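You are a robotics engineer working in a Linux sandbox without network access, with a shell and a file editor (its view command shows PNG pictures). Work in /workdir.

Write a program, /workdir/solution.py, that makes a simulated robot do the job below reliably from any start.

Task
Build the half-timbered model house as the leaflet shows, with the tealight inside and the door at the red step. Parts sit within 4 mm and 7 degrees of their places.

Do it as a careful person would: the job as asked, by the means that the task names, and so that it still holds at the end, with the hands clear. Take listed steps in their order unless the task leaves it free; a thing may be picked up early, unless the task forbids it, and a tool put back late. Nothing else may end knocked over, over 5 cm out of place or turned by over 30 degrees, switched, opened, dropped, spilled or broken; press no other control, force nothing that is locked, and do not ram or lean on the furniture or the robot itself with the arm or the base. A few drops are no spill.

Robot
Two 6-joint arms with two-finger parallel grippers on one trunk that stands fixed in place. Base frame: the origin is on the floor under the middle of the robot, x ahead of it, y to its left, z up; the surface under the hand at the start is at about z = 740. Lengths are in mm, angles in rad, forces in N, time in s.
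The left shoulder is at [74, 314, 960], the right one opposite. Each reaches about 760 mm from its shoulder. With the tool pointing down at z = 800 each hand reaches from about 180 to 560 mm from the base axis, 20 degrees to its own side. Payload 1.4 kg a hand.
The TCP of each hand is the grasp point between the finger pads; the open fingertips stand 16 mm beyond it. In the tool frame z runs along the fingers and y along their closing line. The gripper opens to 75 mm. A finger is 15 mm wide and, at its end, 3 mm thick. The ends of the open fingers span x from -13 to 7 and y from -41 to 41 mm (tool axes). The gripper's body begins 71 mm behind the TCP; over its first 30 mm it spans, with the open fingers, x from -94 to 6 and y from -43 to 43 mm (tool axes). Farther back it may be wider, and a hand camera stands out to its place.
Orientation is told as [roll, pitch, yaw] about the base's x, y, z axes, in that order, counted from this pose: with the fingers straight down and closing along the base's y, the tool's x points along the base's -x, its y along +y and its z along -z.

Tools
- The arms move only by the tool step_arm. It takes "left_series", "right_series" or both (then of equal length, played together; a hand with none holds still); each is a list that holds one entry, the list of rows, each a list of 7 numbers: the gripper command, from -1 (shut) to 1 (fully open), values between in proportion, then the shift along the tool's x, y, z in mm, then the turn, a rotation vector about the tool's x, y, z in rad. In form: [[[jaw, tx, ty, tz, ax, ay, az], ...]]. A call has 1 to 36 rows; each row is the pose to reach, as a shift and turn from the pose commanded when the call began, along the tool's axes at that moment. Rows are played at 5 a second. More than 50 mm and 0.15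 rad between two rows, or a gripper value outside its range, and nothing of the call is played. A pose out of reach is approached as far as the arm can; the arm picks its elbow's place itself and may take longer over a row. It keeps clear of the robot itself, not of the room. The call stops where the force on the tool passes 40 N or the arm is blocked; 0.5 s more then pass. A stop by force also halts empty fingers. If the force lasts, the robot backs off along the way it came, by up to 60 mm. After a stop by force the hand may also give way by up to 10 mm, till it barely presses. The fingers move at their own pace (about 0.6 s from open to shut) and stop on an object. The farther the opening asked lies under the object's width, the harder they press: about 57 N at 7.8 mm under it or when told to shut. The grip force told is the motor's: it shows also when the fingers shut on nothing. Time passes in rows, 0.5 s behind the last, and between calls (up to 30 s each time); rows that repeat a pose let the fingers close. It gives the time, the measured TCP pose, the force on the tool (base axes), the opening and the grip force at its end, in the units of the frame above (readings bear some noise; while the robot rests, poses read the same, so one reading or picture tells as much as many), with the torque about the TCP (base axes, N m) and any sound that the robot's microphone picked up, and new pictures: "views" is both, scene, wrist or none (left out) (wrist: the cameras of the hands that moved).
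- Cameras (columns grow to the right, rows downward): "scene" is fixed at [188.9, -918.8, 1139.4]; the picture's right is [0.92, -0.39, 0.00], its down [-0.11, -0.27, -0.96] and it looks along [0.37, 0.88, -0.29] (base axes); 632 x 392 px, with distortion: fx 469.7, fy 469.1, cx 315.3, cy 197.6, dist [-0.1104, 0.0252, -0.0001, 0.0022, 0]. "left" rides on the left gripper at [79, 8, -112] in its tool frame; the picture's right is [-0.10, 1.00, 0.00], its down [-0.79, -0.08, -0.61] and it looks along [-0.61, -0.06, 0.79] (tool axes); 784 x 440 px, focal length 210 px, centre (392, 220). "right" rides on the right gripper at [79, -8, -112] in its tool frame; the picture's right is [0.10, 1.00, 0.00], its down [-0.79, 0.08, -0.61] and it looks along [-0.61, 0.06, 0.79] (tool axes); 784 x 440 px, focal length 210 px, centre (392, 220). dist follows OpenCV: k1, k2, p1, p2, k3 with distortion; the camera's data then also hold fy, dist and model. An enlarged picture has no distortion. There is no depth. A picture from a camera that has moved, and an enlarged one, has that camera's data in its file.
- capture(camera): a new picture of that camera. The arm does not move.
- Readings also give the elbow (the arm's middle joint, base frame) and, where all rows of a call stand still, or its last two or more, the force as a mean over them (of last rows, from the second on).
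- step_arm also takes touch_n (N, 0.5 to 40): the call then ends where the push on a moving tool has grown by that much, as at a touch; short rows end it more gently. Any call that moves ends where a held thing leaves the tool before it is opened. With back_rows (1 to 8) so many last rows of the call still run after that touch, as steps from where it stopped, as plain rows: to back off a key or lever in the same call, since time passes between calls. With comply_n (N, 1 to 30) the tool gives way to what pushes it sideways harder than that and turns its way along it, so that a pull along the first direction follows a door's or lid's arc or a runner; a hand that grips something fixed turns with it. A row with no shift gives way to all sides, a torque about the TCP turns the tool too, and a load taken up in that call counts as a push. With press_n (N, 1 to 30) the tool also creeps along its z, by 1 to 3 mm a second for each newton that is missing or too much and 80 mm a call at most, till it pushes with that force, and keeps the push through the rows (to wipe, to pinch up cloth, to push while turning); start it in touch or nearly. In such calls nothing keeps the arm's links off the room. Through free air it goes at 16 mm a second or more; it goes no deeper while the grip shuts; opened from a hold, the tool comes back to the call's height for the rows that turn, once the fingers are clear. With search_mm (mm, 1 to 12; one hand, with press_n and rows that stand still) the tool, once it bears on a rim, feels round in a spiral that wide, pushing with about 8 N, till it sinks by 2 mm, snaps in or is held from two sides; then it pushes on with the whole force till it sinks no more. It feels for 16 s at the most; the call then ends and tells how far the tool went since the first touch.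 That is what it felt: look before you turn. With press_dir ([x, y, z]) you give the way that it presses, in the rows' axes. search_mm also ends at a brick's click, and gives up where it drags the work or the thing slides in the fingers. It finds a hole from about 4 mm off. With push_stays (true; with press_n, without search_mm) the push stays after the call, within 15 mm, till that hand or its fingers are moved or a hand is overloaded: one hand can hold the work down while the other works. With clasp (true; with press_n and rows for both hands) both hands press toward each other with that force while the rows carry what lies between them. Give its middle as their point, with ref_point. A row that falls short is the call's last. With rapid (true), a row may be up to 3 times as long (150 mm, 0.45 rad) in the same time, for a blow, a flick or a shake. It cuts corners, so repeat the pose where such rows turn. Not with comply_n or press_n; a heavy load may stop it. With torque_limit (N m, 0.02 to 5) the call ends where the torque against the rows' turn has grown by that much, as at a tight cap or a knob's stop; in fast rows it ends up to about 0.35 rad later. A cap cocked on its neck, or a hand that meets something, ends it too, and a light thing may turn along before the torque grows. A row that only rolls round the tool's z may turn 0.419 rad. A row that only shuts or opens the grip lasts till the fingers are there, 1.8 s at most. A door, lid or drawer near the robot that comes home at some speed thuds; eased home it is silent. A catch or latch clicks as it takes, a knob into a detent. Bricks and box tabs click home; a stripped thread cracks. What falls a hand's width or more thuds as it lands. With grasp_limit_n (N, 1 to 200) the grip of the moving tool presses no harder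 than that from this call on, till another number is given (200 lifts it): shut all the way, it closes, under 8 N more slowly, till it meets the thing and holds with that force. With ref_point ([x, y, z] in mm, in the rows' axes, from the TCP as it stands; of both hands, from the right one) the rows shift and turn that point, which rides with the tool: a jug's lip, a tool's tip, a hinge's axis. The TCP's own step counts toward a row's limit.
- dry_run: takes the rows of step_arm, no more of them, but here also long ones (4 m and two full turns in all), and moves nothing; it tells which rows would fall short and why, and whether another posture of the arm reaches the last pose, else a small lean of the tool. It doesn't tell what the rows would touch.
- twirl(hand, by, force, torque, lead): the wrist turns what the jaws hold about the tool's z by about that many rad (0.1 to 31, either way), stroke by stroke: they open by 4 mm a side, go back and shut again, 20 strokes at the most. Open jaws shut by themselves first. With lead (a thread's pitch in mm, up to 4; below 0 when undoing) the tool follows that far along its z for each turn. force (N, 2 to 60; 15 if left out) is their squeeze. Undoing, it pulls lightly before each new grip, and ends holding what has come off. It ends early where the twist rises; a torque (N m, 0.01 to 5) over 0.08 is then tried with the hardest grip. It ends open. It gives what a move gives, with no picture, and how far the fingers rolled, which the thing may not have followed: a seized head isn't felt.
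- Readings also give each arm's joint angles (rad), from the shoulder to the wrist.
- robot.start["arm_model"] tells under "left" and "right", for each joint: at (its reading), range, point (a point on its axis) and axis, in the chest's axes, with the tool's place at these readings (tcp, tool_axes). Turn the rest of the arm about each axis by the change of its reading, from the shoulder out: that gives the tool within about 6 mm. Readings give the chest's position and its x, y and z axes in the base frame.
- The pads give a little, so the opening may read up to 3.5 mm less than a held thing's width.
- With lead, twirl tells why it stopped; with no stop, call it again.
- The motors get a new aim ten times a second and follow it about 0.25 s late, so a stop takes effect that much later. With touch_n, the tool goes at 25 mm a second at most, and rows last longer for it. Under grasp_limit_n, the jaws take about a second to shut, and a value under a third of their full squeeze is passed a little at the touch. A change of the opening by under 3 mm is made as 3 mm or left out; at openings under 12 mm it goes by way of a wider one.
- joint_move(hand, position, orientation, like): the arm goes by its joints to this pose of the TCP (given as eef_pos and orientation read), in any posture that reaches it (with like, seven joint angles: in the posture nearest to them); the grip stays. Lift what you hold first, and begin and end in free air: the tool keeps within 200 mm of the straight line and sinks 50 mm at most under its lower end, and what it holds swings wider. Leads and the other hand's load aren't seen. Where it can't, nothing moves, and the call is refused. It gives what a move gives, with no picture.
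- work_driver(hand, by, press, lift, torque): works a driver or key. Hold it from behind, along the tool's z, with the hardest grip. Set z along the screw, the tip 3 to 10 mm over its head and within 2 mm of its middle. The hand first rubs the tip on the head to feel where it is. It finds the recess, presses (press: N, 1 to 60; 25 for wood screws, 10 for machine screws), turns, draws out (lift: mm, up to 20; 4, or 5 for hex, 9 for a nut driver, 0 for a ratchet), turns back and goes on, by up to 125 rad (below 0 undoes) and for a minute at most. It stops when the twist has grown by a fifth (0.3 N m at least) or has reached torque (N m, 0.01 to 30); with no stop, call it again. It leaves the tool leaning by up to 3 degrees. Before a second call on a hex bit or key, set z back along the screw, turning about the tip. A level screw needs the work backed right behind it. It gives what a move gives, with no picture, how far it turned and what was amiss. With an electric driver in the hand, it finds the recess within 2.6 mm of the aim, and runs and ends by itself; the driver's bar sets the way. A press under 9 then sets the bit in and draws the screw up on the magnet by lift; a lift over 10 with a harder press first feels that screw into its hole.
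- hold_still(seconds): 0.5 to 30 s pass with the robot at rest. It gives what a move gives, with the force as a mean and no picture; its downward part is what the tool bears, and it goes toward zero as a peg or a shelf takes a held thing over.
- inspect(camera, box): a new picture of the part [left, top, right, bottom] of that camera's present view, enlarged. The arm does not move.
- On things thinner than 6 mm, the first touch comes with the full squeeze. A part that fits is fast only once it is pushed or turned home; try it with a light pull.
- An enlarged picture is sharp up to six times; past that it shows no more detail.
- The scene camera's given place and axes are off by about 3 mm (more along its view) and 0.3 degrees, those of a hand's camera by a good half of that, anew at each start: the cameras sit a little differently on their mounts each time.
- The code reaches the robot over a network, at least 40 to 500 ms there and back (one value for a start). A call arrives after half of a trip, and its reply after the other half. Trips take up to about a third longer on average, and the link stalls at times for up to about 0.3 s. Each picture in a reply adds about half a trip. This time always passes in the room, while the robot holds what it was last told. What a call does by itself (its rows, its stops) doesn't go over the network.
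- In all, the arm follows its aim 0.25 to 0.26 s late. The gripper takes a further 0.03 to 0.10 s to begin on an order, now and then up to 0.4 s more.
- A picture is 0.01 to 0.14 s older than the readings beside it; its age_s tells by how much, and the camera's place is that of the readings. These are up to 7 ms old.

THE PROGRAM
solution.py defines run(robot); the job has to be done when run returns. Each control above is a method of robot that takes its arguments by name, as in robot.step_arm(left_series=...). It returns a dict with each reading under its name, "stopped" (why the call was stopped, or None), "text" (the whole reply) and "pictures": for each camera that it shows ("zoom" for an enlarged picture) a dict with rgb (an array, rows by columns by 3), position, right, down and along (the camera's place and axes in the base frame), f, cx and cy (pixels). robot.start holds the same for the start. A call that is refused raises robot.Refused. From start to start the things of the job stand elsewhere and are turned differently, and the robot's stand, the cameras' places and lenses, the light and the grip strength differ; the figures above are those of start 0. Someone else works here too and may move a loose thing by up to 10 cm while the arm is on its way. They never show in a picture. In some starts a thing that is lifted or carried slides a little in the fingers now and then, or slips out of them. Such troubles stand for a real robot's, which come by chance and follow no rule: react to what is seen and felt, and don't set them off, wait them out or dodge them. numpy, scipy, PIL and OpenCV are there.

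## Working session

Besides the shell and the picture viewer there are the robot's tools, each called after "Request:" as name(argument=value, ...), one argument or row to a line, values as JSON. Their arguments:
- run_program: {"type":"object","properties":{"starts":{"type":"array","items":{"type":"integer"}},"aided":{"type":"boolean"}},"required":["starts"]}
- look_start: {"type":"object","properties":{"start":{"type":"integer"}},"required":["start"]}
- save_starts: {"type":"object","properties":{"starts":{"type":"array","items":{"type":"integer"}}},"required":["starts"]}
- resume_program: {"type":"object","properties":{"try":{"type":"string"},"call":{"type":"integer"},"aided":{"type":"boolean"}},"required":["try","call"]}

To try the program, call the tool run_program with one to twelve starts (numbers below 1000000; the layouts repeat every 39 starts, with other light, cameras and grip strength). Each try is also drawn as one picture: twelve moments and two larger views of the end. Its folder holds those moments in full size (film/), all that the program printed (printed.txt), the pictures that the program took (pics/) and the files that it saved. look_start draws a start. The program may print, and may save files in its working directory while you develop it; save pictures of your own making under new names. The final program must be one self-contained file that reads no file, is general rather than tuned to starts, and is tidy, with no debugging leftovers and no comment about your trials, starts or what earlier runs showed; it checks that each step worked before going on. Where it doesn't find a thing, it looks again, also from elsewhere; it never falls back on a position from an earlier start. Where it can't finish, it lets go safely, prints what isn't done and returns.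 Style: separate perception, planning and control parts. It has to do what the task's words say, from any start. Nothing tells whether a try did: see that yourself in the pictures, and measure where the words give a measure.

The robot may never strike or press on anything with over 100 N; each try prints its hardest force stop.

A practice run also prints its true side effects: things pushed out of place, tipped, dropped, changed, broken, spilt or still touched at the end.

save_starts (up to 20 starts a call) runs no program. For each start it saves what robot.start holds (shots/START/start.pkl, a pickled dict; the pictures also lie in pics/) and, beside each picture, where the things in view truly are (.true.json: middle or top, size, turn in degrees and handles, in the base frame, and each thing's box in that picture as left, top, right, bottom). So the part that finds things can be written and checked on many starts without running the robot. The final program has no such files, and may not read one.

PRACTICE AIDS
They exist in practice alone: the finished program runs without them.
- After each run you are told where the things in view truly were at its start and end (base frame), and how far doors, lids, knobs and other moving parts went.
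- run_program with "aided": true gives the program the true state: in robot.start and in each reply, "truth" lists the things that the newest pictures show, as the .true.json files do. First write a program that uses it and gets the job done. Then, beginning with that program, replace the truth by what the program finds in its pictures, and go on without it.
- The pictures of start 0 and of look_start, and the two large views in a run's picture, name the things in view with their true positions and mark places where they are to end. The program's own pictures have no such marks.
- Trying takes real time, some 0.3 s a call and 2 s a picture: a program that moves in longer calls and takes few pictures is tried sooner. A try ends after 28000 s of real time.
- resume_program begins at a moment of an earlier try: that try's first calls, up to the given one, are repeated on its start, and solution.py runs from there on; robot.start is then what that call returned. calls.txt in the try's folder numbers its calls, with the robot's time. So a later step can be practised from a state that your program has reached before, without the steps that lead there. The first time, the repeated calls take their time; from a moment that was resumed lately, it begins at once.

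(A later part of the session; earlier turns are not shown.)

```bash
cd /workdir; ls -la . src dev runs; cat build.sh; wc -l src/*.py
```

```text
.:
total 56
drwxr-xr-x  9 agent agent 4096 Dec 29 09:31 .
drwxr-xr-x 22 root  root  4096 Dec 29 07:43 ..
-rwxr-xr-x  1 agent agent  246 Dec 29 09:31 build.sh
drwxr-xr-x  2 agent agent 4096 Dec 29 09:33 dev
-rw-r--r--  1 agent agent  596 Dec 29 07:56 mont.py
drwxr-xr-x  2 agent agent 4096 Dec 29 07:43 pics
drwxr-xr-x 25 agent agent 4096 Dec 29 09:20 runs
drwxr-xr-x 42 agent agent 4096 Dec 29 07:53 shots
-rw-r--r--  1 agent agent 7461 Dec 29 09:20 solution.py
drwxr-xr-x  2 agent agent 4096 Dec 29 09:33 src
drwxr-xr-x  3 agent agent 4096 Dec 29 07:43 start0
drwxr-xr-x  2 agent agent 4096 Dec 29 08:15 v

dev:
total 68
drwxr-xr-x 2 agent agent  4096 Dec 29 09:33 .
drwxr-xr-x 9 agent agent  4096 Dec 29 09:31 ..
-rw-r--r-- 1 agent agent  1773 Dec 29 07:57 base0.py
-rw-r--r-- 1 agent agent  5658 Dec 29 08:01 base1.py
-rw-r--r-- 1 agent agent  7229 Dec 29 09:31 geometry_old.py
-rw-r--r-- 1 agent agent  1354 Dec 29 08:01 kin0.py
-rw-r--r-- 1 agent agent  4507 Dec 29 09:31 lib.py
-rw-r--r-- 1 agent agent  4301 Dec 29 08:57 models.py
-rw-r--r-- 1 agent agent  1052 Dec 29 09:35 new.py
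-rw-r--r-- 1 agent agent  2260 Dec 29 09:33 surv.py
-rw-r--r-- 1 agent agent 10443 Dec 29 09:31 vision_old.py

runs:
total 100
drwxr-xr-x 25 agent agent 4096 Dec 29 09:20 .
drwxr-xr-x  9 agent agent 4096 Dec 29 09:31 ..
drwxr-xr-x  3 agent agent 4096 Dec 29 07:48 002_start1
drwxr-xr-x  4 agent agent 4096 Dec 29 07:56 004_start0
drwxr-xr-x  4 agent agent 4096 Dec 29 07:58 005_start0
drwxr-xr-x  4 agent agent 4096 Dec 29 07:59 006_start0
drwxr-xr-x  4 agent agent 4096 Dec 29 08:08 007_start0
drwxr-xr-x  4 agent agent 4096 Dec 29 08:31 008_start0
drwxr-xr-x  4 agent agent 4096 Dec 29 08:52 009_start0
drwxr-xr-x  4 agent agent 4096 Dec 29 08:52 009_start1
drwxr-xr-x  4 agent agent 4096 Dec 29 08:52 009_start2
drwxr-xr-x  4 agent agent 4096 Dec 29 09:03 010_start0
drwxr-xr-x  4 agent agent 4096 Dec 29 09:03 010_start1
drwxr-xr-x  4 agent agent 4096 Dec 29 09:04 010_start10
drwxr-xr-x  4 agent agent 4096 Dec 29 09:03 010_start11
drwxr-xr-x  4 agent agent 4096 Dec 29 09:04 010_start2
drwxr-xr-x  4 agent agent 4096 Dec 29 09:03 010_start3
drwxr-xr-x  4 agent agent 4096 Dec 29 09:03 010_start4
drwxr-xr-x  4 agent agent 4096 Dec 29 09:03 010_start5
drwxr-xr-x  4 agent agent 4096 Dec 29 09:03 010_start6
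drwxr-xr-x  4 agent agent 4096 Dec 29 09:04 010_start7
drwxr-xr-x  4 agent agent 4096 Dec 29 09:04 010_start8
drwxr-xr-x  4 agent agent 4096 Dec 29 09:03 010_start9
drwxr-xr-x  4 agent agent 4096 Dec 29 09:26 011_start0
drwxr-xr-x  4 agent agent 4096 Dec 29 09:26 011_start5

src:
total 84
drwxr-xr-x 2 agent agent  4096 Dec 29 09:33 .
drwxr-xr-x 9 agent agent  4096 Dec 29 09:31 ..
-rw-r--r-- 1 agent agent   202 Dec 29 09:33 00_head.py
-rw-r--r-- 1 agent agent  9535 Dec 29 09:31 10_geometry.py
-rw-r--r-- 1 agent agent 10076 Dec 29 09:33 20_parts.py
-rw-r--r-- 1 agent agent  4575 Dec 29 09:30 25_arm.py
-rw-r--r-- 1 agent agent 10448 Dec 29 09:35 30_vision.py
-rw-r--r-- 1 agent agent  8596 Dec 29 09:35 35_search.py
-rw-r--r-- 1 agent agent  7953 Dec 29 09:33 40_world.py
-rw-r--r-- 1 agent agent  5221 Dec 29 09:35 45_sight.py
#!/bin/bash
# ./build.sh [extra dev files...]  -> solution.py
cd /workdir; : > solution.py; first=1
for f in src/*.py "$@"; do [ $first = 1 ] || printf '\n\n' >> solution.py; first=0; cat $f >> solution.py; done
python3 -m py_compile solution.py
   10 src/00_head.py
  258 src/10_geometry.py
  193 src/20_parts.py
   96 src/25_arm.py
  199 src/30_vision.py
  148 src/35_search.py
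  179 src/40_world.py
  110 src/45_sight.py
 1193 total
```

```bash
cd /workdir; cat src/00_head.py src/10_geometry.py src/20_parts.py
```

```text
"""Builds the half-timbered model house with two camera-guided arms."""

import contextlib
import functools
import itertools

import cv2
import numpy as np
from scipy.spatial.transform import Rotation

# ======================================================================
# Geometry: poses are 4 x 4 matrices, lengths mm, angles rad
# ======================================================================

DEG = np.pi / 180
UP = np.array([0.0, 0.0, 1.0])


def rot_x(a):
    c, s = np.cos(a), np.sin(a)
    return np.array([[1, 0, 0], [0, c, -s], [0, s, c]])


def rot_y(a):
    c, s = np.cos(a), np.sin(a)
    return np.array([[c, 0, s], [0, 1, 0], [-s, 0, c]])


def rot_z(a):
    c, s = np.cos(a), np.sin(a)
    return np.array([[c, -s, 0], [s, c, 0], [0, 0, 1]])


def rot_exp(vector):
    return cv2.Rodrigues(np.array(vector, float))[0]


def rot_log(matrix):
    return Rotation.from_matrix(matrix).as_rotvec()


def pose(position=(0, 0, 0), rotation=None):
    out = np.eye(4)
    out[:3, 3] = position
    if rotation is not None:
        out[:3, :3] = rotation
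    return out


def flat_pose(x, y, z, yaw):
    return pose((x, y, z), rot_z(yaw))


def inverse(t):
    return pose(-t[:3, :3].T @ t[:3, 3], t[:3, :3].T)


def apply(t, points):
    return np.asarray(points, float) @ t[:3, :3].T + t[:3, 3]


def shifted(t, offset):
    return pose(t[:3, 3] + offset, t[:3, :3])


def twist_pose(twist):
    """The pose of a small motion given as shift and rotation vector."""
    return pose(twist[:3], rot_exp(twist[3:]))


def pose_twist(t):
    return np.r_[t[:3, 3], rot_log(t[:3, :3])]


def blend(a, b, share):
    turn = rot_exp(share * rot_log(a[:3, :3].T @ b[:3, :3]))
    return pose(a[:3, 3] + share * (b[:3, 3] - a[:3, 3]), a[:3, :3] @ turn)


def gap(a, b):
    """Distance and angle between two poses."""
    cos = (np.trace(a[:3, :3].T @ b[:3, :3]) - 1) / 2
    return np.linalg.norm(a[:3, 3] - b[:3, 3]), np.arccos(np.clip(cos, -1, 1))


def skew(v):
    return np.array([[0, -v[2], v[1]], [v[2], 0, -v[0]], [-v[1], v[0], 0]])


def adjoint(t):
    """Takes a twist in the frame t to the frame that t is given in."""
    out = np.zeros((6, 6))
    out[:3, :3] = out[3:, 3:] = t[:3, :3]
    out[:3, 3:] = skew(t[:3, 3]) @ t[:3, :3]
    return out


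def yaw_of(t):
    return np.arctan2(t[1, 0] - t[0, 1], t[0, 0] + t[1, 1])


def wrap(angle, period=2 * np.pi):
    return (angle + period / 2) % period - period / 2


def unit(v):
    return v / np.maximum(np.linalg.norm(v, axis=-1, keepdims=True), 1e-12)


def spread(*deviations):
    """A diagonal covariance."""
    return np.diag(np.square(np.hstack(deviations).astype(float)))


class Solid:
    """A convex body spanned between two outlines with equally many corners."""

    def __init__(self, lower, upper, colour):
        n = len(lower)
        self.corners = np.vstack([lower, upper]).astype(float)
        self.colour = colour
        faces = [list(range(n)), list(range(n, 2 * n))]
        faces += [[i, (i + 1) % n, n + (i + 1) % n, n + i] for i in range(n)]
        middle = self.corners.mean(0)
        planes, self.faces = [], faces
        for face in faces:
            ring = self.corners[face] - self.corners[face].mean(0)
            normal = unit(np.cross(ring, np.roll(ring, -1, 0)).sum(0))
            normal *= np.sign(normal @ (self.corners[face].mean(0) - middle))
            planes.append(np.r_[normal, (self.corners[face] @ normal).max()])
        self.planes = np.array(planes)
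        self.edges = []  # two corners and the two faces that meet there
        for i in range(n):
            j = (i + 1) % n
            self.edges += [(i, j, 0, 2 + i), (n + i, n + j, 1, 2 + i), (j, n + j, 2 + i, 2 + j)]


def prism(outline, low, high, colour, axis=2):
    """An outline in the other two axes, drawn out along one axis."""
    outline = np.array(outline, float)
    return Solid(np.insert(outline, axis, low, 1), np.insert(outline, axis, high, 1), colour)


def rectangle(x0, x1, y0, y1):
    return [(x0, y0), (x1, y0), (x1, y1), (x0, y1)]


def circle(radius, x=0.0, y=0.0, sides=16):
    angles = np.arange(sides) * 2 * np.pi / sides
    radius = radius * (1 + (np.pi / sides) ** 2 / 3)
    return np.c_[x + radius * np.cos(angles), y + radius * np.sin(angles)]


def block(x0, x1, y0, y1, z0, z1, colour):
    return prism(rectangle(x0, x1, y0, y1), z0, z1, colour)


def taper(lower, upper, z0, z1, colour):
    return Solid(np.insert(np.array(lower, float), 2, z0, 1),
                 np.insert(np.array(upper, float), 2, z1, 1), colour)


class Shape:
    """A union of solids, with points along the edges that a camera can see on it."""

    def __init__(self, solids):
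        self.solids = solids
        self.planes = np.vstack([s.planes for s in solids])
        counts = [len(s.planes) for s in solids]
        self.first = np.r_[0, np.cumsum(counts)[:-1]]
        self.colours = np.array([s.colour for s in solids])
        self.corners = np.vstack([s.corners for s in solids])
        self.low, self.high = self.corners.min(0), self.corners.max(0)
        self.middle = (self.low + self.high) / 2
        self.radius = np.linalg.norm(self.corners - self.middle, axis=1).max()

    def depths(self, points):
        """How far each point lies outside each solid (a lower bound; below 0 inside)."""
        heights = points @ self.planes[:, :3].T - self.planes[:, 3]
        return np.maximum.reduceat(heights, self.first, axis=1)

    def cast(self, origin, rays):
        """Where rays first meet the shape, in ray lengths, and the colour there."""
        slope = (rays @ self.planes[:, :3].T).astype(np.float32)
        slope[np.abs(slope) < 1e-9] = 1e-9
        reach = (self.planes[:, 3] - self.planes[:, :3] @ origin).astype(np.float32) / slope
        enter = np.maximum.reduceat(np.where(slope < 0, reach, -np.inf), self.first, axis=1)
        leave = np.minimum.reduceat(np.where(slope > 0, reach, np.inf), self.first, axis=1)
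        enter[(enter > leave) | (enter < 0)] = np.inf
        nearest = enter.argmin(1)
        return enter[np.arange(len(rays)), nearest], self.colours[nearest]

    def outline(self):
        """Edge points: place, direction, the normals beside them and the length that each stands for."""
        rows = []
        for solid in self.solids:
            for a, b, left, right in solid.edges:
                span = solid.corners[b] - solid.corners[a]
                length = np.linalg.norm(span)
                if length < 0.5:
                    continue
                count = max(1, int(length / 0.8))
                points = solid.corners[a] + np.outer((np.arange(count) + 0.5) / count, span)
                same = np.r_[span / length, solid.planes[left, :3], solid.planes[right, :3], length / count]
                rows.append(np.c_[points, np.tile(same, (count, 1))])
        rows = np.vstack(rows)
        across = np.cross(rows[:, 3:6], rows[:, 6:9])
        buried = np.ones(len(rows), bool)
        for angle in (np.arange(8) + 0.5) * np.pi / 4:
            probe = rows[:, :3] + 0.2 * (np.cos(angle) * rows[:, 6:9] + np.sin(angle) * across)
            buried &= self.depths(probe).min(1) < 0
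        rows = rows[~buried]
        _, single = np.unique(np.round(rows[:, :3] / 0.25 + 0.137), axis=0, return_index=True)
        return rows[np.sort(single)]

    def probes(self):
        """Points along the edges, close enough together to find where two shapes meet."""
        points = [np.linspace(s.corners[a], s.corners[b], int(np.linalg.norm(s.corners[a] - s.corners[b]) / 7) + 2)
                  for s in self.solids for a, b, _, _ in s.edges]
        points = np.unique(np.round(np.vstack(points), 1), axis=0)
        return points[self.depths(points).min(1) > -0.5]

    def skin(self):
        """Points strewn over the surface: place, normal, colour and the area that each stands for."""
        rng, rows = np.random.default_rng(0), []
        for solid in self.solids:
            for face, plane in zip(solid.faces, solid.planes):
                first, *rest = solid.corners[face]
                for b, c in zip(rest, rest[1:]):
                    area = np.linalg.norm(np.cross(b - first, c - first)) / 2
                    count = int(area / 25) + 1
                    points = rng.dirichlet([1, 1, 1], count) @ np.array([first, b, c])
                    rows.append(np.c_[points, np.tile(np.r_[plane[:3], solid.colour, area / count], (count, 1))])
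        rows = np.vstack(rows)
        return rows[self.depths(rows[:, :3] + 0.005 * rows[:, 3:6]).min(1) > 0]


class Group:
    """Shapes that are taken as one rigid body, each with its pose in the group's frame."""

    def __init__(self, members):
        self.members = members
        self.corners = np.vstack([apply(place, shape.corners) for shape, place in members])

    def posed(self, place):
        return [(shape, place @ inner) for shape, inner in self.members]

    def gather(self, name, vectors):
        """The members' rows of this name in the group's frame; the last column tells the member."""
        blocks = []
        for number, (shape, place) in enumerate(self.members):
            rows = getattr(shape, name).copy()
            for k in range(0, 3 * vectors + 3, 3):
                rows[:, k:k + 3] = rows[:, k:k + 3] @ place[:3, :3].T
            rows[:, :3] += place[:3, 3]
            blocks.append(np.c_[rows, np.full(len(rows), number)])
        return np.vstack(blocks)

    def outline(self):
        return self.gather("outline", 3)

    def skin(self):
        return self.gather("skin", 1)
# ======================================================================
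# The kit: what each part looks like, where it can be held, where it goes
# ======================================================================

COLOURS = {
    "unknown": (0, 0, 0), "hand": (30, 30, 30), "table": (70, 86, 64), "wood": (150, 115, 76),
    "stone": (82, 77, 71), "red": (108, 40, 31), "brass": (110, 78, 20), "dark": (14, 11, 9),
    "timber": (52, 37, 29), "plaster": (135, 130, 118), "brick": (104, 62, 45),
    "green": (40, 80, 55), "blue": (38, 67, 117), "yellow": (157, 137, 71),
}
(UNKNOWN, HAND, TABLE, WOOD, STONE, RED, BRASS, DARK, TIMBER, PLASTER, BRICK, GREEN, BLUE,
 YELLOW) = range(len(COLOURS))

TABLE_Z = 740.0
BOARD_Z = 25.0
FRAME_Z = BOARD_Z + 78.0
GABLE_Z = FRAME_Z + 14.5
RIDGE_Z = GABLE_Z + 66.0
CHIMNEY_Z = RIDGE_Z + 22.0
SOCKETS = [(x, y) for x in (-75, 0, 75) for y in (-45, 45)]
ROOT_HALF = np.sqrt(0.5)


class Kind:
    """A kind of thing. A hold is a pad point, the closing direction, the width and a cost."""

    def __init__(self, name, solids, hull=None, turns=1, holds=(), stand=0.0):
        self.name = name
        self.shape = Shape(solids)
        self.hull = self.shape if hull is None else Shape(hull)
        self.turns = [flat_pose(0, 0, 0, 2 * np.pi * k / turns) for k in range(turns)]
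        self.holds = holds
        self.stand = stand  # height of its origin over the table when it stands upright


def bar(a, b, width):
    """The outline of a strip between two points."""
    a, b = np.array(a, float), np.array(b, float)
    side = unit(np.array([a[1] - b[1], b[0] - a[0]])) * width / 2
    return [a - side, b - side, b + side, a + side]


def plinth_kind():
    hull = [block(-105, 105, -75, 75, 0, 12.5, STONE), block(-88.6, 88.6, -58.5, 58.5, 12.5, BOARD_Z, WOOD),
            block(-60.5, -15, -73.3, -58.5, 12.5, 21.5, RED)]
    outer, inner = circle(23.1, sides=14), circle(19.7, sides=14)
    ring = [prism([outer[k - 1], outer[k], inner[k], inner[k - 1]], BOARD_Z, 28, BRASS) for k in range(14)]
    holes = [block(x - 5.55, x + 5.55, y - 5.55, y + 5.55, BOARD_Z - 0.3, BOARD_Z + 0.02, DARK)
             for x, y in SOCKETS]
    return Kind("plinth", hull + ring + holes, hull + [prism(circle(23.1, sides=8), BOARD_Z, 28, BRASS)])


def tealight_kind():
    body = prism(circle(19, sides=32), 0, 17.8, PLASTER)
    flame = [taper(circle(2.9, sides=10), circle(3.9, sides=10), 17.8, 22.5, BRASS),
             taper(circle(3.9, sides=10), circle(1.1, sides=10), 22.5, 32.5, BRASS)]
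    hull = [prism(circle(18.8, sides=12), 0, 17.8, PLASTER), block(-3.5, 3.5, -3.5, 3.5, 17.8, 33, BRASS)]
    holds = [((0, 0, z), angle, 38, cost) for angle in np.arange(12) * np.pi / 12
             for z, cost in ((16.0, 0.0), (19.0, 0.6))]
    return Kind("tealight", [body] + flame, hull, 12, holds)


def post_kind(name, peg, corner):
    if corner:
        body = [(-10, 6, -10, 6), (6, 10, -10, -3.6), (-10, -3.6, 6, 10), (3.6, 10, 3.6, 10)]
    else:
        body = [(-6, 6, -3.6, 3.6), (-10, 10, 3.6, 10), (-10, 10, -10, -3.6)]
    tenon = block(-5, 5, -5, 5, -10, 0, WOOD)
    top = 78 + peg
    solids = [block(*sides, 0, 78, TIMBER) for sides in body] + [
        tenon, prism(circle(4, sides=12), 78, top - 2, WOOD),
        taper(circle(4, sides=12), circle(2.7, sides=12), top - 2, top, WOOD)]
    hull = [block(-10, 10, -10, 10, 0, 78, TIMBER), tenon, prism(circle(4, sides=6), 78, top, WOOD)]
    holds = [((0, 0, z), angle, 20, cost) for angle in (0, np.pi / 2) for z, cost in ((60, 0.0), (68, 0.2))]
    return Kind(name, solids, hull, 1 if corner else 2, holds, 10.0)


def panel_kind(name, half, ground, prints):
    solids = [block(-half, half, -2.98, 2.98, 0, 77, WOOD), block(0.02 - half, half - 0.02, -3, 3, 0.02, 76.98, ground)]
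    solids += [prism(outline, -3.01 - 0.01 * k, 3.01 + 0.01 * k, colour, 1)
               for k, (outline, colour) in enumerate(prints)]
    holds = [((x, 0, z), np.pi / 2, 6, abs(x) / 40 + cost) for x in (0, -8, 8, -15, 15)
             for z, cost in ((62, 0.0), (69, 0.4))]
    return Kind(name, solids, [block(-half, half, -3, 3, 0, 77, ground)], 2, holds)


def braces(half):
    return [(bar((-half * side, 2.5), (half * side, 74.5), 5.6), TIMBER) for side in (-1, 1)]


def frame_kind():
    beams = [block(-85, 85, 35, 55, 0, 14.5, TIMBER), block(-85, 85, -55, -35, 0, 14.5, TIMBER)]
    beams += [block(x - 10, x + 10, -35, 35, 0, 14.5, TIMBER) for x in (-75, 0, 75)]
    holes = [prism(circle(4.55, x, y, 12), 14.2, 14.52, DARK) for x, y in SOCKETS]
    holds = [((0, y, z), 0, 20, abs(y) / 20 + cost) for y in (0, -12, 12) for z, cost in ((11.5, 0.0), (14.5, 0.6))]
    return Kind("timber frame", beams + holes, beams, 2, holds)


def gable_kind():
    beam = block(-10, 10, -80, 80, 0, 12, TIMBER)
    wall = prism([(-70, 12), (70, 12), (16, 66), (-16, 66)], -4, 4, PLASTER, 0)
    extras, prints = [], [rectangle(-3.3, 3.3, 12, 65.98), rectangle(-40, 40, 34, 39.8)]
    for s in (-1, 1):
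        extras.append(prism([(7.5 * s, 66), (16 * s, 66), (7.5 * s, 74.3)], -4, 4, TIMBER, 0))
        extras.append(prism([(70 * s, 12), (80 * s, 12), (75 * s, 17)], -10, 10, TIMBER, 0))
        prints.append([(60.3 * s, 12), (69.9 * s, 12), (15.9 * s, 65.98), (6.3 * s, 65.98)])
    prints = [prism(outline, -4.02, 4.02, TIMBER, 0) for outline in prints]
    holds = [((0, 0, z), 0, 8, cost) for z, cost in ((50, 0.0), (58, 0.3))]
    return Kind("gable", [beam, wall] + extras + prints, [beam, wall] + extras, 2, holds)


def ridge_kind():
    hull = [block(-100, 100, -6.9, 6.9, 0, 22, TIMBER),
            taper(rectangle(-68, 68, -6, 6), rectangle(-70.4, 70.4, -6, 6), -6, 0, TIMBER),
            block(-4, 4, -4, 4, 22, 30, WOOD)]
    tip = taper(rectangle(-4, 4, -4, 4), rectangle(-2.8, 2.8, -2.8, 2.8), 30, 32, WOOD)
    holds = [((0, 0, z), np.pi / 2, 13.8, cost) for z, cost in ((12, 0.0), (17, 0.3))]
    holds += [((0, 0, z), 0, 8, cost) for z, cost in ((32.5, 1.2), (34.5, 1.6))]
    return Kind("ridge beam", hull + [tip], hull + [tip], 2, holds, 6.0)


def roof_kind():
    def at(x, up, back=0.0):
        """A point of the dormer, up its front and back from it."""
        return x, -25.6 + ROOT_HALF * (up + back), 6 + ROOT_HALF * (up - back)

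    def pane(half, low, high, proud, colour):
        outline = rectangle(-half, half, low, high)
        return Solid([at(*p, -proud) for p in outline], [at(*p, 0.2) for p in outline], colour)

    front = [(-13.1, 29.5), (13.1, 29.5), (0, 41.9)]
    hull = [block(-100, 100, -42.75, 42.75, 0, 6, RED),
            prism([at(0, 0)[1:], at(0, 29.5)[1:], at(0, 29.5, 29.5)[1:]], -13.1, 13.1, PLASTER, 0),
            Solid([at(*p, 0.05) for p in front], [at(*p, p[1]) for p in front], RED)]
    prints = [Solid([at(*p) for p in front], [at(*p, 0.05) for p in front], PLASTER),
              pane(7.8, 7.7, 27.4, 0.02, TIMBER), pane(6.0, 9.5, 25.6, 0.04, YELLOW)]
    holds = [((0, -4.7, z), 0, 26.2, cost) for z, cost in ((16.5, 0.0), (19, 0.4))]
    return Kind("roof half", hull + prints, hull, 1, holds, 5.5)


def chimney_kind():
    solids = [block(-11.8, 11.8, -11.8, 11.8, 0, 34.5, BRICK), block(-13.7, 13.7, -13.7, 13.7, 34.5, 37.5, STONE)]
    holds = [((0, 0, z), angle, 27.4, cost) for angle in (0, np.pi / 2) for z, cost in ((29, 0.0),)]
    return Kind("chimney", solids, solids, 4, holds)


PLINTH, TEALIGHT, FRAME = plinth_kind(), tealight_kind(), frame_kind()
GABLE, RIDGE, ROOF, CHIMNEY = gable_kind(), ridge_kind(), roof_kind(), chimney_kind()
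CORNER_POST, WALL_POST = post_kind("corner post", 26, True), post_kind("wall post", 14, False)
PLASTER_PANEL = panel_kind("plaster panel", 30.9, PLASTER,
                           braces(28.5) + [(rectangle(-30.85, 30.85, 35.5, 41), TIMBER)])
BRICK_PANEL = panel_kind("brick panel", 38.45, BRICK, braces(36))
DOOR_PANEL = panel_kind("door panel", 30.9, PLASTER,
                        [(rectangle(-21, 21, 0.1, 66), TIMBER), (rectangle(-18, 18, 0.1, 63), GREEN)])
WINDOW_PANEL = panel_kind("window panel", 30.9, PLASTER,
                          [(rectangle(-24.7, 24.7, 25.5, 64), BLUE), (rectangle(-12.5, 12.5, 28.5, 61.5), YELLOW),
                           (rectangle(-30.85, 30.85, 20.5, 25.5), TIMBER)])
POST_RACK = Kind("post rack", [block(-75, 75, -48, 48, 0, 16, WOOD)])
PANEL_RACK = Kind("panel rack", [block(-100, 100, -60, 60, 0, 16.7, WOOD)])
LOPSIDED = (PLINTH, ROOF, POST_RACK)  # these look nearly the same when turned half round
TABLE_TOP = Shape([block(-3000, 3000, -3000, 3000, TABLE_Z - 30, TABLE_Z, TABLE)])

RACKED = {
    POST_RACK: [(kind, flat_pose(x, y, 16, yaw * DEG)) for kind, x, y, yaw in (
        (CORNER_POST, -52, 26, 0), (CORNER_POST, 0, 26, -90), (CORNER_POST, 52, 26, 0),
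        (CORNER_POST, -52, -26, -90), (WALL_POST, 0, -26, 0), (WALL_POST, 52, -26, -90))],
    PANEL_RACK: [(kind, pose((x, y, 4))) for kind, x, y in (
        (DOOR_PANEL, -54, -46), (WINDOW_PANEL, 54, -46), (PLASTER_PANEL, -54, 0),
        (PLASTER_PANEL, 54, 0), (BRICK_PANEL, -54, 46), (BRICK_PANEL, 54, 46))],
}


def roof_seat(yaw):
    """A roof half lies on the gables' slopes with its eave against their stops."""
    eave = pose((0, -70, GABLE_Z + 12), rot_x(45 * DEG))
    return flat_pose(0, 0, 0, yaw) @ eave @ pose((0, 42.75, 0))


# The leaflet's steps: the parts of each, with their places on the plinth.
LEAFLET = [
    [(TEALIGHT, pose((0, 0, BOARD_Z)))],
    [(CORNER_POST, flat_pose(x, y, BOARD_Z, yaw * DEG))
     for x, y, yaw in ((-75, -45, 0), (75, -45, 90), (75, 45, 180), (-75, 45, -90))],
    [(WALL_POST, pose((0, y, BOARD_Z))) for y in (-45, 45)],
    [(PLASTER_PANEL, pose((x, 45, BOARD_Z))) for x in (-37.5, 37.5)],
    [(BRICK_PANEL, flat_pose(x, 0, BOARD_Z, 90 * DEG)) for x in (-75, 75)],
    [(WINDOW_PANEL, pose((37.5, -45, BOARD_Z))), (DOOR_PANEL, pose((-37.5, -45, BOARD_Z)))],
    [(FRAME, pose((0, 0, FRAME_Z)))],
    [(GABLE, pose((x, 0, GABLE_Z))) for x in (-75, 75)],
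    [(RIDGE, pose((0, 0, RIDGE_Z)))],
    [(ROOF, roof_seat(yaw)) for yaw in (0, np.pi)],
    [(CHIMNEY, pose((0, 0, CHIMNEY_Z)))],
]
```

```bash
cd /workdir; cat src/25_arm.py src/30_vision.py
```

```text
# ======================================================================
# The robot: kinematics and bodies. Side is +1 for the right arm, -1 for the left
# ======================================================================

JOINT_LOW = np.array([-2.58, -1.535, 0.035, -1.535, 0.035, -2.059])
JOINT_HIGH = np.array([3.019, 2.059, 3.054, 1.535, 3.106, 2.059])
UPPER_ARM, FOREARM, ELBOW_SET, WRIST, WRIST_SKEW = 264.0, 245.0, 60.0, 73.5, 0.0058
TCP = np.array([44.0, 0.0, 166.8])
FINGERS_DOWN = np.diag([-1.0, 1.0, -1.0])
PAD = 8.0  # from the TCP to the middle of the part of the fingers that grips
FULL_OPENING = 75.0


def arm_base(side):
    return np.array([60.0, -300.0 * side, 960.0])


def chain(q, side):
    """A point on each joint's axis, the axes, and the tool's pose."""
    turn = rot_z(side * q[0])
    points, axes = [arm_base(side)], [UP * side]
    point = points[0] + 20 * turn[:, 0]
    for angle, link in ((q[1], (0, 0, UPPER_ARM)), (q[2], (-ELBOW_SET, 0, FOREARM)),
                        (q[3] + WRIST_SKEW, (0, 0, WRIST))):
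        points.append(point)
        axes.append(turn[:, 1])
        turn = turn @ rot_y(angle)
        point = point + turn @ link
    axes.append(turn[:, 0] * side)
    turn = turn @ rot_x(side * (q[4] - np.pi / 2))
    axes.append(turn[:, 2] * side)
    turn = turn @ rot_z(side * q[5])
    return np.array(points + [point, point]), np.array(axes), pose(point + turn @ TCP, turn)


def forward(q, side):
    return chain(q, side)[2]


def tool_jacobian(q, side):
    """Speed and spin of the TCP for each joint, in the base's axes."""
    points, axes, tool = chain(q, side)
    return np.vstack([np.cross(axes, tool[:3, 3] - points).T, axes.T])


def joints_for(tools, side):
    """Joint angles for tool poses, and how far each stays from the limits (below 0: beyond)."""
    turn = tools[..., :3, :3]
    centre = tools[..., :3, 3] - turn @ TCP - arm_base(side)
    swing = np.arctan2(centre[..., 1], centre[..., 0])
    cos, sin = np.cos(swing)[..., None], np.sin(swing)[..., None]
    outward = cos * turn[..., 0, :] + sin * turn[..., 1, :]
    across = cos * turn[..., 1, :] - sin * turn[..., 0, :]
    pitch = np.arctan2(outward[..., 2], turn[..., 2, 2]) % (2 * np.pi)
    cos, sin = np.cos(pitch), np.sin(pitch)
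    first = cos[..., None] * outward - sin[..., None] * turn[..., 2, :]
    tilt = np.arcsin(np.clip(-across[..., 2], -1, 1))
    roll = np.arctan2(-first[..., 1], first[..., 0])
    out = np.hypot(centre[..., 0], centre[..., 1]) - 20 - WRIST * sin
    up = centre[..., 2] - WRIST * cos
    lower = np.hypot(FOREARM, ELBOW_SET)
    bend_cos = (out ** 2 + up ** 2 - UPPER_ARM ** 2 - lower ** 2) / (2 * UPPER_ARM * lower)
    bend = np.arccos(np.clip(bend_cos, -1, 1))
    shoulder = np.arctan2(out, up) - np.arctan2(lower * np.sin(bend), UPPER_ARM + lower * np.cos(bend))
    elbow = bend + np.arctan2(ELBOW_SET, FOREARM)
    q = np.stack([side * swing, shoulder, elbow, pitch - shoulder - elbow - WRIST_SKEW,
                  side * tilt + np.pi / 2, side * roll], -1)
    room = np.minimum(q - JOINT_LOW, JOINT_HIGH - q).min(-1)
    return q, np.minimum(room, 2.5 * (0.975 - bend_cos))


def finger_shape(sign, grow=0.0):
    sections = [(16 + grow, -7, 7, 3), (0, -17, 7.5, 6.5), (-27, -41, 9, 13), (-48, -76, 10, 21), (-62, -96, 10, 25)]
    outlines = [rectangle(x0 - grow, x1 + grow, -sign * grow, sign * (thick + grow)) for _, x0, x1, thick in sections]
    return Shape([taper(outlines[k + 1], outlines[k], sections[k + 1][0], sections[k][0], HAND)
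                  for k in range(len(sections) - 1)])


FINGERS = {sign: finger_shape(sign) for sign in (-1, 1)}
FINGER_SHADES = {sign: finger_shape(sign, 1.5) for sign in (-1, 1)}
PALM = Shape([block(-96, 10, -48, 48, -92, -62, HAND), prism(circle(30, -44, 0, 8), -167, -92, HAND),
              block(-92, -68, -25, 25, -122, -92, HAND)])
CAMERA_MOUNT = Shape([block(72, 102, -23, 23, -138, -106, HAND), block(-20, 72, -15, 15, -133, -117, HAND)])


def hand_bodies(opening, fingers=FINGERS):
    """The hand's shapes with their poses in the tool's frame."""
    return [(PALM, np.eye(4))] + [(fingers[s], pose((0, s * opening / 2, 0))) for s in (-1, 1)]


def link_balls(q, side):
    """Centres of balls that cover the arm from the shoulder to the hand."""
    points, _, tool = chain(q, side)
    knots = np.vstack([points[1:5], apply(tool, (-44, 0, -110))])
    shares = np.concatenate([np.linspace(0, 2, 10, endpoint=False), [2, 2.5, 3, 3.5, 4]])
    return np.stack([np.interp(shares, np.arange(5), knots[:, k]) for k in range(3)], 1)
# ======================================================================
# Perception: fitting a known shape to the edges in a picture
# ======================================================================

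LOG_COLOURS = np.log(np.array(list(COLOURS.values()), float) + 10)


class Picture:
    """A pinhole picture; pixel coordinates count from the middle of the first pixel."""

    def __init__(self, data):
        self.rgb = np.ascontiguousarray(data["rgb"])
        self.f = float(data["f"])
        self.centre = np.array([data["cx"], data["cy"]]) - 0.5
        self.size = np.array(self.rgb.shape[1::-1])
        axes = np.c_[data["right"], data["down"], data["along"]]
        self.told = pose(data["position"], Rotation.from_matrix(axes).as_matrix())
        self.logs = cv2.GaussianBlur(np.log(self.rgb.astype(np.float32) + 10), (0, 0), 0.7)

    def project(self, points):
        return self.f * points[..., :2] / np.maximum(points[..., 2:], 1e-3) + self.centre

    def rays(self, pixels):
        return np.c_[(pixels - self.centre) / self.f, np.ones(len(pixels))]

    def shows(self, pixels, margin=3):
        u, v = pixels[..., 0], pixels[..., 1]
        return (u > margin) & (v > margin) & (u < self.size[0] - 1 - margin) & (v < self.size[1] - 1 - margin)


def sample(image, pixels):
    grid = np.ascontiguousarray(pixels, np.float32)
    return cv2.remap(image, grid, None, cv2.INTER_LINEAR, borderMode=cv2.BORDER_REPLICATE)


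def cast_scene(scene, rays):
    """Depth and colour along camera rays, for shapes posed in the camera's frame."""
    depth = np.full(len(rays), np.inf)
    colour = np.full(len(rays), UNKNOWN)
    ways = unit(rays)
    for shape, place in scene:
        middle = apply(place, shape.middle)
        near = np.flatnonzero(middle @ middle - np.maximum(ways @ middle, 0) ** 2 < shape.radius ** 2)
        if len(near):
            reach, hit = shape.cast(inverse(place)[:3, 3], rays[near] @ place[:3, :3])
            first = reach < depth[near]
            depth[near[first]], colour[near[first]] = reach[first], hit[first]
    return depth, colour


class Edges:
    """The edge points of a group that a picture should show, and what it shows beside them."""

    def __init__(self, picture, group, place, others, count=500):
        rows = group.outline
        sight = rows[:, :3] - inverse(place)[:3, 3]
        left, right = (sight * rows[:, 6:9]).sum(1) < 0, (sight * rows[:, 9:12]).sum(1) < 0
        sharp = (rows[:, 6:9] * rows[:, 9:12]).sum(1) < 0.85
        points = apply(place, rows[:, :3])
        keep = np.where(sharp, left | right, left ^ right) & (points[:, 2] > 25)
        keep &= picture.shows(picture.project(points))
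        rows, points = rows[keep], points[keep]
        pixels = picture.project(points)
        along = picture.project(points + rows[:, 3:6] @ place[:3, :3].T * 0.1) - pixels
        lengths = np.linalg.norm(along, axis=1) * 10 * rows[:, 12]
        self.pitch = max(3.0, lengths.sum() / (2 * count))
        keep = np.diff(np.floor(np.r_[0, np.cumsum(lengths)] / self.pitch)) > 0
        rows, points, pixels, along = rows[keep], points[keep], pixels[keep], unit(along[keep])
        normals = np.c_[-along[:, 1], along[:, 0]]

        beside = np.vstack([pixels, pixels - 1.5 * normals, pixels + 1.5 * normals])
        depth, colour = cast_scene(group.posed(place) + others, picture.rays(beside))
        depth, colour = depth.reshape(3, -1), colour.reshape(3, -1)
        bend = np.abs(points[:, 2] / depth[1] + points[:, 2] / depth[2] - 2) * picture.f
        keep = (depth[0] > points[:, 2] - 0.4) & ((colour[1] != colour[2]) | (bend > 0.3))
        keep &= (colour[1:] != HAND).all(0)

        self.picture = picture
        self.rows, self.pixels, self.normals = rows[keep], pixels[keep], normals[keep]
        self.colours = colour[1:, keep]
        self.contrast = LOG_COLOURS[self.colours[1]] - LOG_COLOURS[self.colours[0]]
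        self.contrast[(self.colours == UNKNOWN).any(0)] = 0
        points = points[keep]
        self.gradient = picture.f / points[:, 2:] * np.c_[
            self.normals, -(self.normals * points[:, :2]).sum(1) / points[:, 2]] @ place[:3, :3]
        self.jacobian = np.c_[self.gradient, np.cross(self.rows[:, :3], self.gradient)]
        self.trust = np.clip(np.linalg.norm(self.contrast, axis=1) / 0.6, 0.35, 1.0)

    def evidence(self, reach):
        """How much the picture looks like each edge, from -reach to reach pixels across it."""
        steps = np.arange(-reach - 2, reach + 3)
        line = self.pixels[:, None] + steps[:, None] * self.normals[:, None]
        along = np.c_[self.normals[:, 1], -self.normals[:, 0]][:, None]
        profile = sum(sample(self.picture.logs, line + k * along) for k in (-2.4, -1.2, 0, 1.2, 2.4))
        change = (profile[:, 2:] - profile[:, :-2]) / 5
        change = (change[:, :-2] + 2 * change[:, 1:-1] + change[:, 2:]) / 3

        # Shade changes brightness but not hue, so the two are judged apart.
        bright = change.mean(2)
        hue = change - bright[..., None]
        want_bright = self.contrast.mean(1)
        want_hue = self.contrast - want_bright[:, None]
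        hue_size = np.linalg.norm(want_hue, axis=1)[:, None]
        hue_match = np.einsum("nkc,nc->nk", hue, unit(want_hue))
        sure = np.clip(np.abs(want_bright) / 0.6, 0, 1)[:, None]
        signed = bright * np.sign(want_bright)[:, None]
        strength = np.maximum(signed, -signed * (1 - sure))
        by_hue = np.clip(hue_size / 0.25, 0, 1)
        strength = np.maximum(strength * (1 - 0.6 * by_hue) + 2.5 * by_hue * hue_match, 0)
        strength *= self.picture.shows(line[:, 2:-2], 1)
        return strength


def find_peaks(strength, most=4):
    """The strongest local maxima of each row: sub-pixel offsets from its middle, and merits."""
    a, b, c = strength[:, :-2], strength[:, 1:-1], strength[:, 2:]
    height = np.where((b > a) & (b >= c), b, 0)
    order = np.argsort(-height, axis=1)[:, :most]
    a, b, c, height = (np.take_along_axis(v, order, 1) for v in (a, b, c, height))
    offset = order + 1 - strength.shape[1] // 2 + 0.5 * (a - c) / np.minimum(a - 2 * b + c, -1e-6)
    merit = height ** 2 / (height ** 2 + 0.07 ** 2) * np.sqrt(height / (height[:, :1] + 1e-6))
    return np.where(height > 0, offset, 1e3), merit


def search_twist(edges, covariance, mean, rng):
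    """The small motion that lays the most edges on the picture's, by a narrowing random search."""
    root = np.linalg.cholesky(covariance + 1e-12 * np.eye(6))
    sway = np.linalg.norm(edges.jacobian @ root, axis=1)
    reach = int(np.clip(3 * np.percentile(sway, 90) + 4, 6, 90))
    strength = edges.evidence(reach)
    crest = strength >= cv2.dilate(strength, np.ones((1, 5), np.uint8))
    merit = np.where(crest, strength ** 2 / (strength ** 2 + 0.1 ** 2), 0) * edges.trust[:, None]
    pick = np.arange(0, len(merit), max(1, len(merit) // 220))
    merit, effect, start = merit[pick], edges.jacobian[pick] @ root, edges.jacobian[pick] @ mean
    sizes, axes = np.linalg.eigh(effect.T @ effect / len(pick))
    steps = np.arange(merit.shape[1])
    tries = rng.normal(size=(2500, 6)) * 1.15
    tries[0] = 0
    blur = max(1.2, np.median(sway) / 3.5)
    while True:
        field = np.zeros((len(merit), len(steps) + 2))
        for k in range(-int(2.5 * blur), int(2.5 * blur) + 1):
            moved = merit[:, np.clip(steps + k, 0, len(steps) - 1)]
            field[:, 1:-1] = np.maximum(field[:, 1:-1], moved * np.exp(-0.5 * (k / blur) ** 2))
        for _ in range(2):
            at = np.clip(np.rint(tries @ effect.T + start).astype(int) + reach + 1, 0, len(steps) + 1)
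            score = field[np.arange(len(pick)), at].mean(1) - 0.004 * (tries ** 2).sum(1)
            best = tries[np.argsort(-score)[:60]]
            jitter = np.minimum(0.6 * blur / np.sqrt(np.maximum(sizes, 1e-9)), 0.45)
            tries = np.vstack([best, np.repeat(best, 14, 0) + rng.normal(size=(840, 6)) * jitter @ axes.T])
        if blur <= 1.2:
            return mean + root @ best[0]
        blur = max(1.2, blur / 1.8)


class Fit:
    """A shape's pose in the camera's frame, with what the edges alone tell of it."""

    def __init__(self, place, edges=None, information=None, pull=None, quality=0.0):
        self.place, self.edges, self.quality = place, edges, quality
        self.information, self.pull = information, pull  # for a twist in the shape's frame
        self.count = 0 if edges is None else len(edges.pixels)


def fit_edges(picture, group, guess, covariance, others, start=None):
    """Refines a guessed pose in the camera's frame, where the others may hide parts of the group."""
    rng = np.random.default_rng(0)
    prior = np.linalg.inv(covariance + np.diag([1e-6] * 3 + [1e-10] * 3))
    place = guess if start is None else start

    for stage in range(2 if start is None else 0):
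        edges = Edges(picture, group, place, others)
        if len(edges.pixels) < 12:
            return Fit(guess)
        room = covariance
        if stage:
            room = np.linalg.inv(prior + edges.jacobian.T @ edges.jacobian / len(edges.pixels) / 12)
        place = place @ twist_pose(search_twist(edges, room, np.zeros(6), rng))

    for widths in ((2.5, 1.8, 1.3), (1.3, 1.0, 0.8), (0.8, 0.8, 0.8)):
        edges = Edges(picture, group, place, others)
        if len(edges.pixels) < 12:
            return Fit(guess)
        offsets, merits = find_peaks(edges.evidence(7))
        drift = pose_twist(inverse(guess) @ place)
        twist = np.zeros(6)
        for width in widths:
            miss = offsets - (edges.jacobian @ twist)[:, None]
            odds = merits * np.exp(-0.5 * (miss / width) ** 2)
            share = odds / (odds.sum(1, keepdims=True) + 0.12)
            weight = edges.trust * min(1.0, edges.pitch / 12) / max(0.5, width * 0.6) ** 2
            information = edges.jacobian.T @ (edges.jacobian * (weight * share.sum(1))[:, None])
            pull = edges.jacobian.T @ (weight * (share * offsets).sum(1))
            twist = np.linalg.solve(information + prior, pull - prior @ drift)
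        place = place @ twist_pose(twist)
    edges.miss, edges.match = (share * miss).sum(1) / (share.sum(1) + 1e-9), share.sum(1)
    edges.found = (merits * np.exp(-0.5 * (miss / 1.2) ** 2)).max(1)
    quality = float(edges.found @ edges.trust / edges.trust.sum())
    return Fit(place, edges, information, pull - information @ twist, quality)
```

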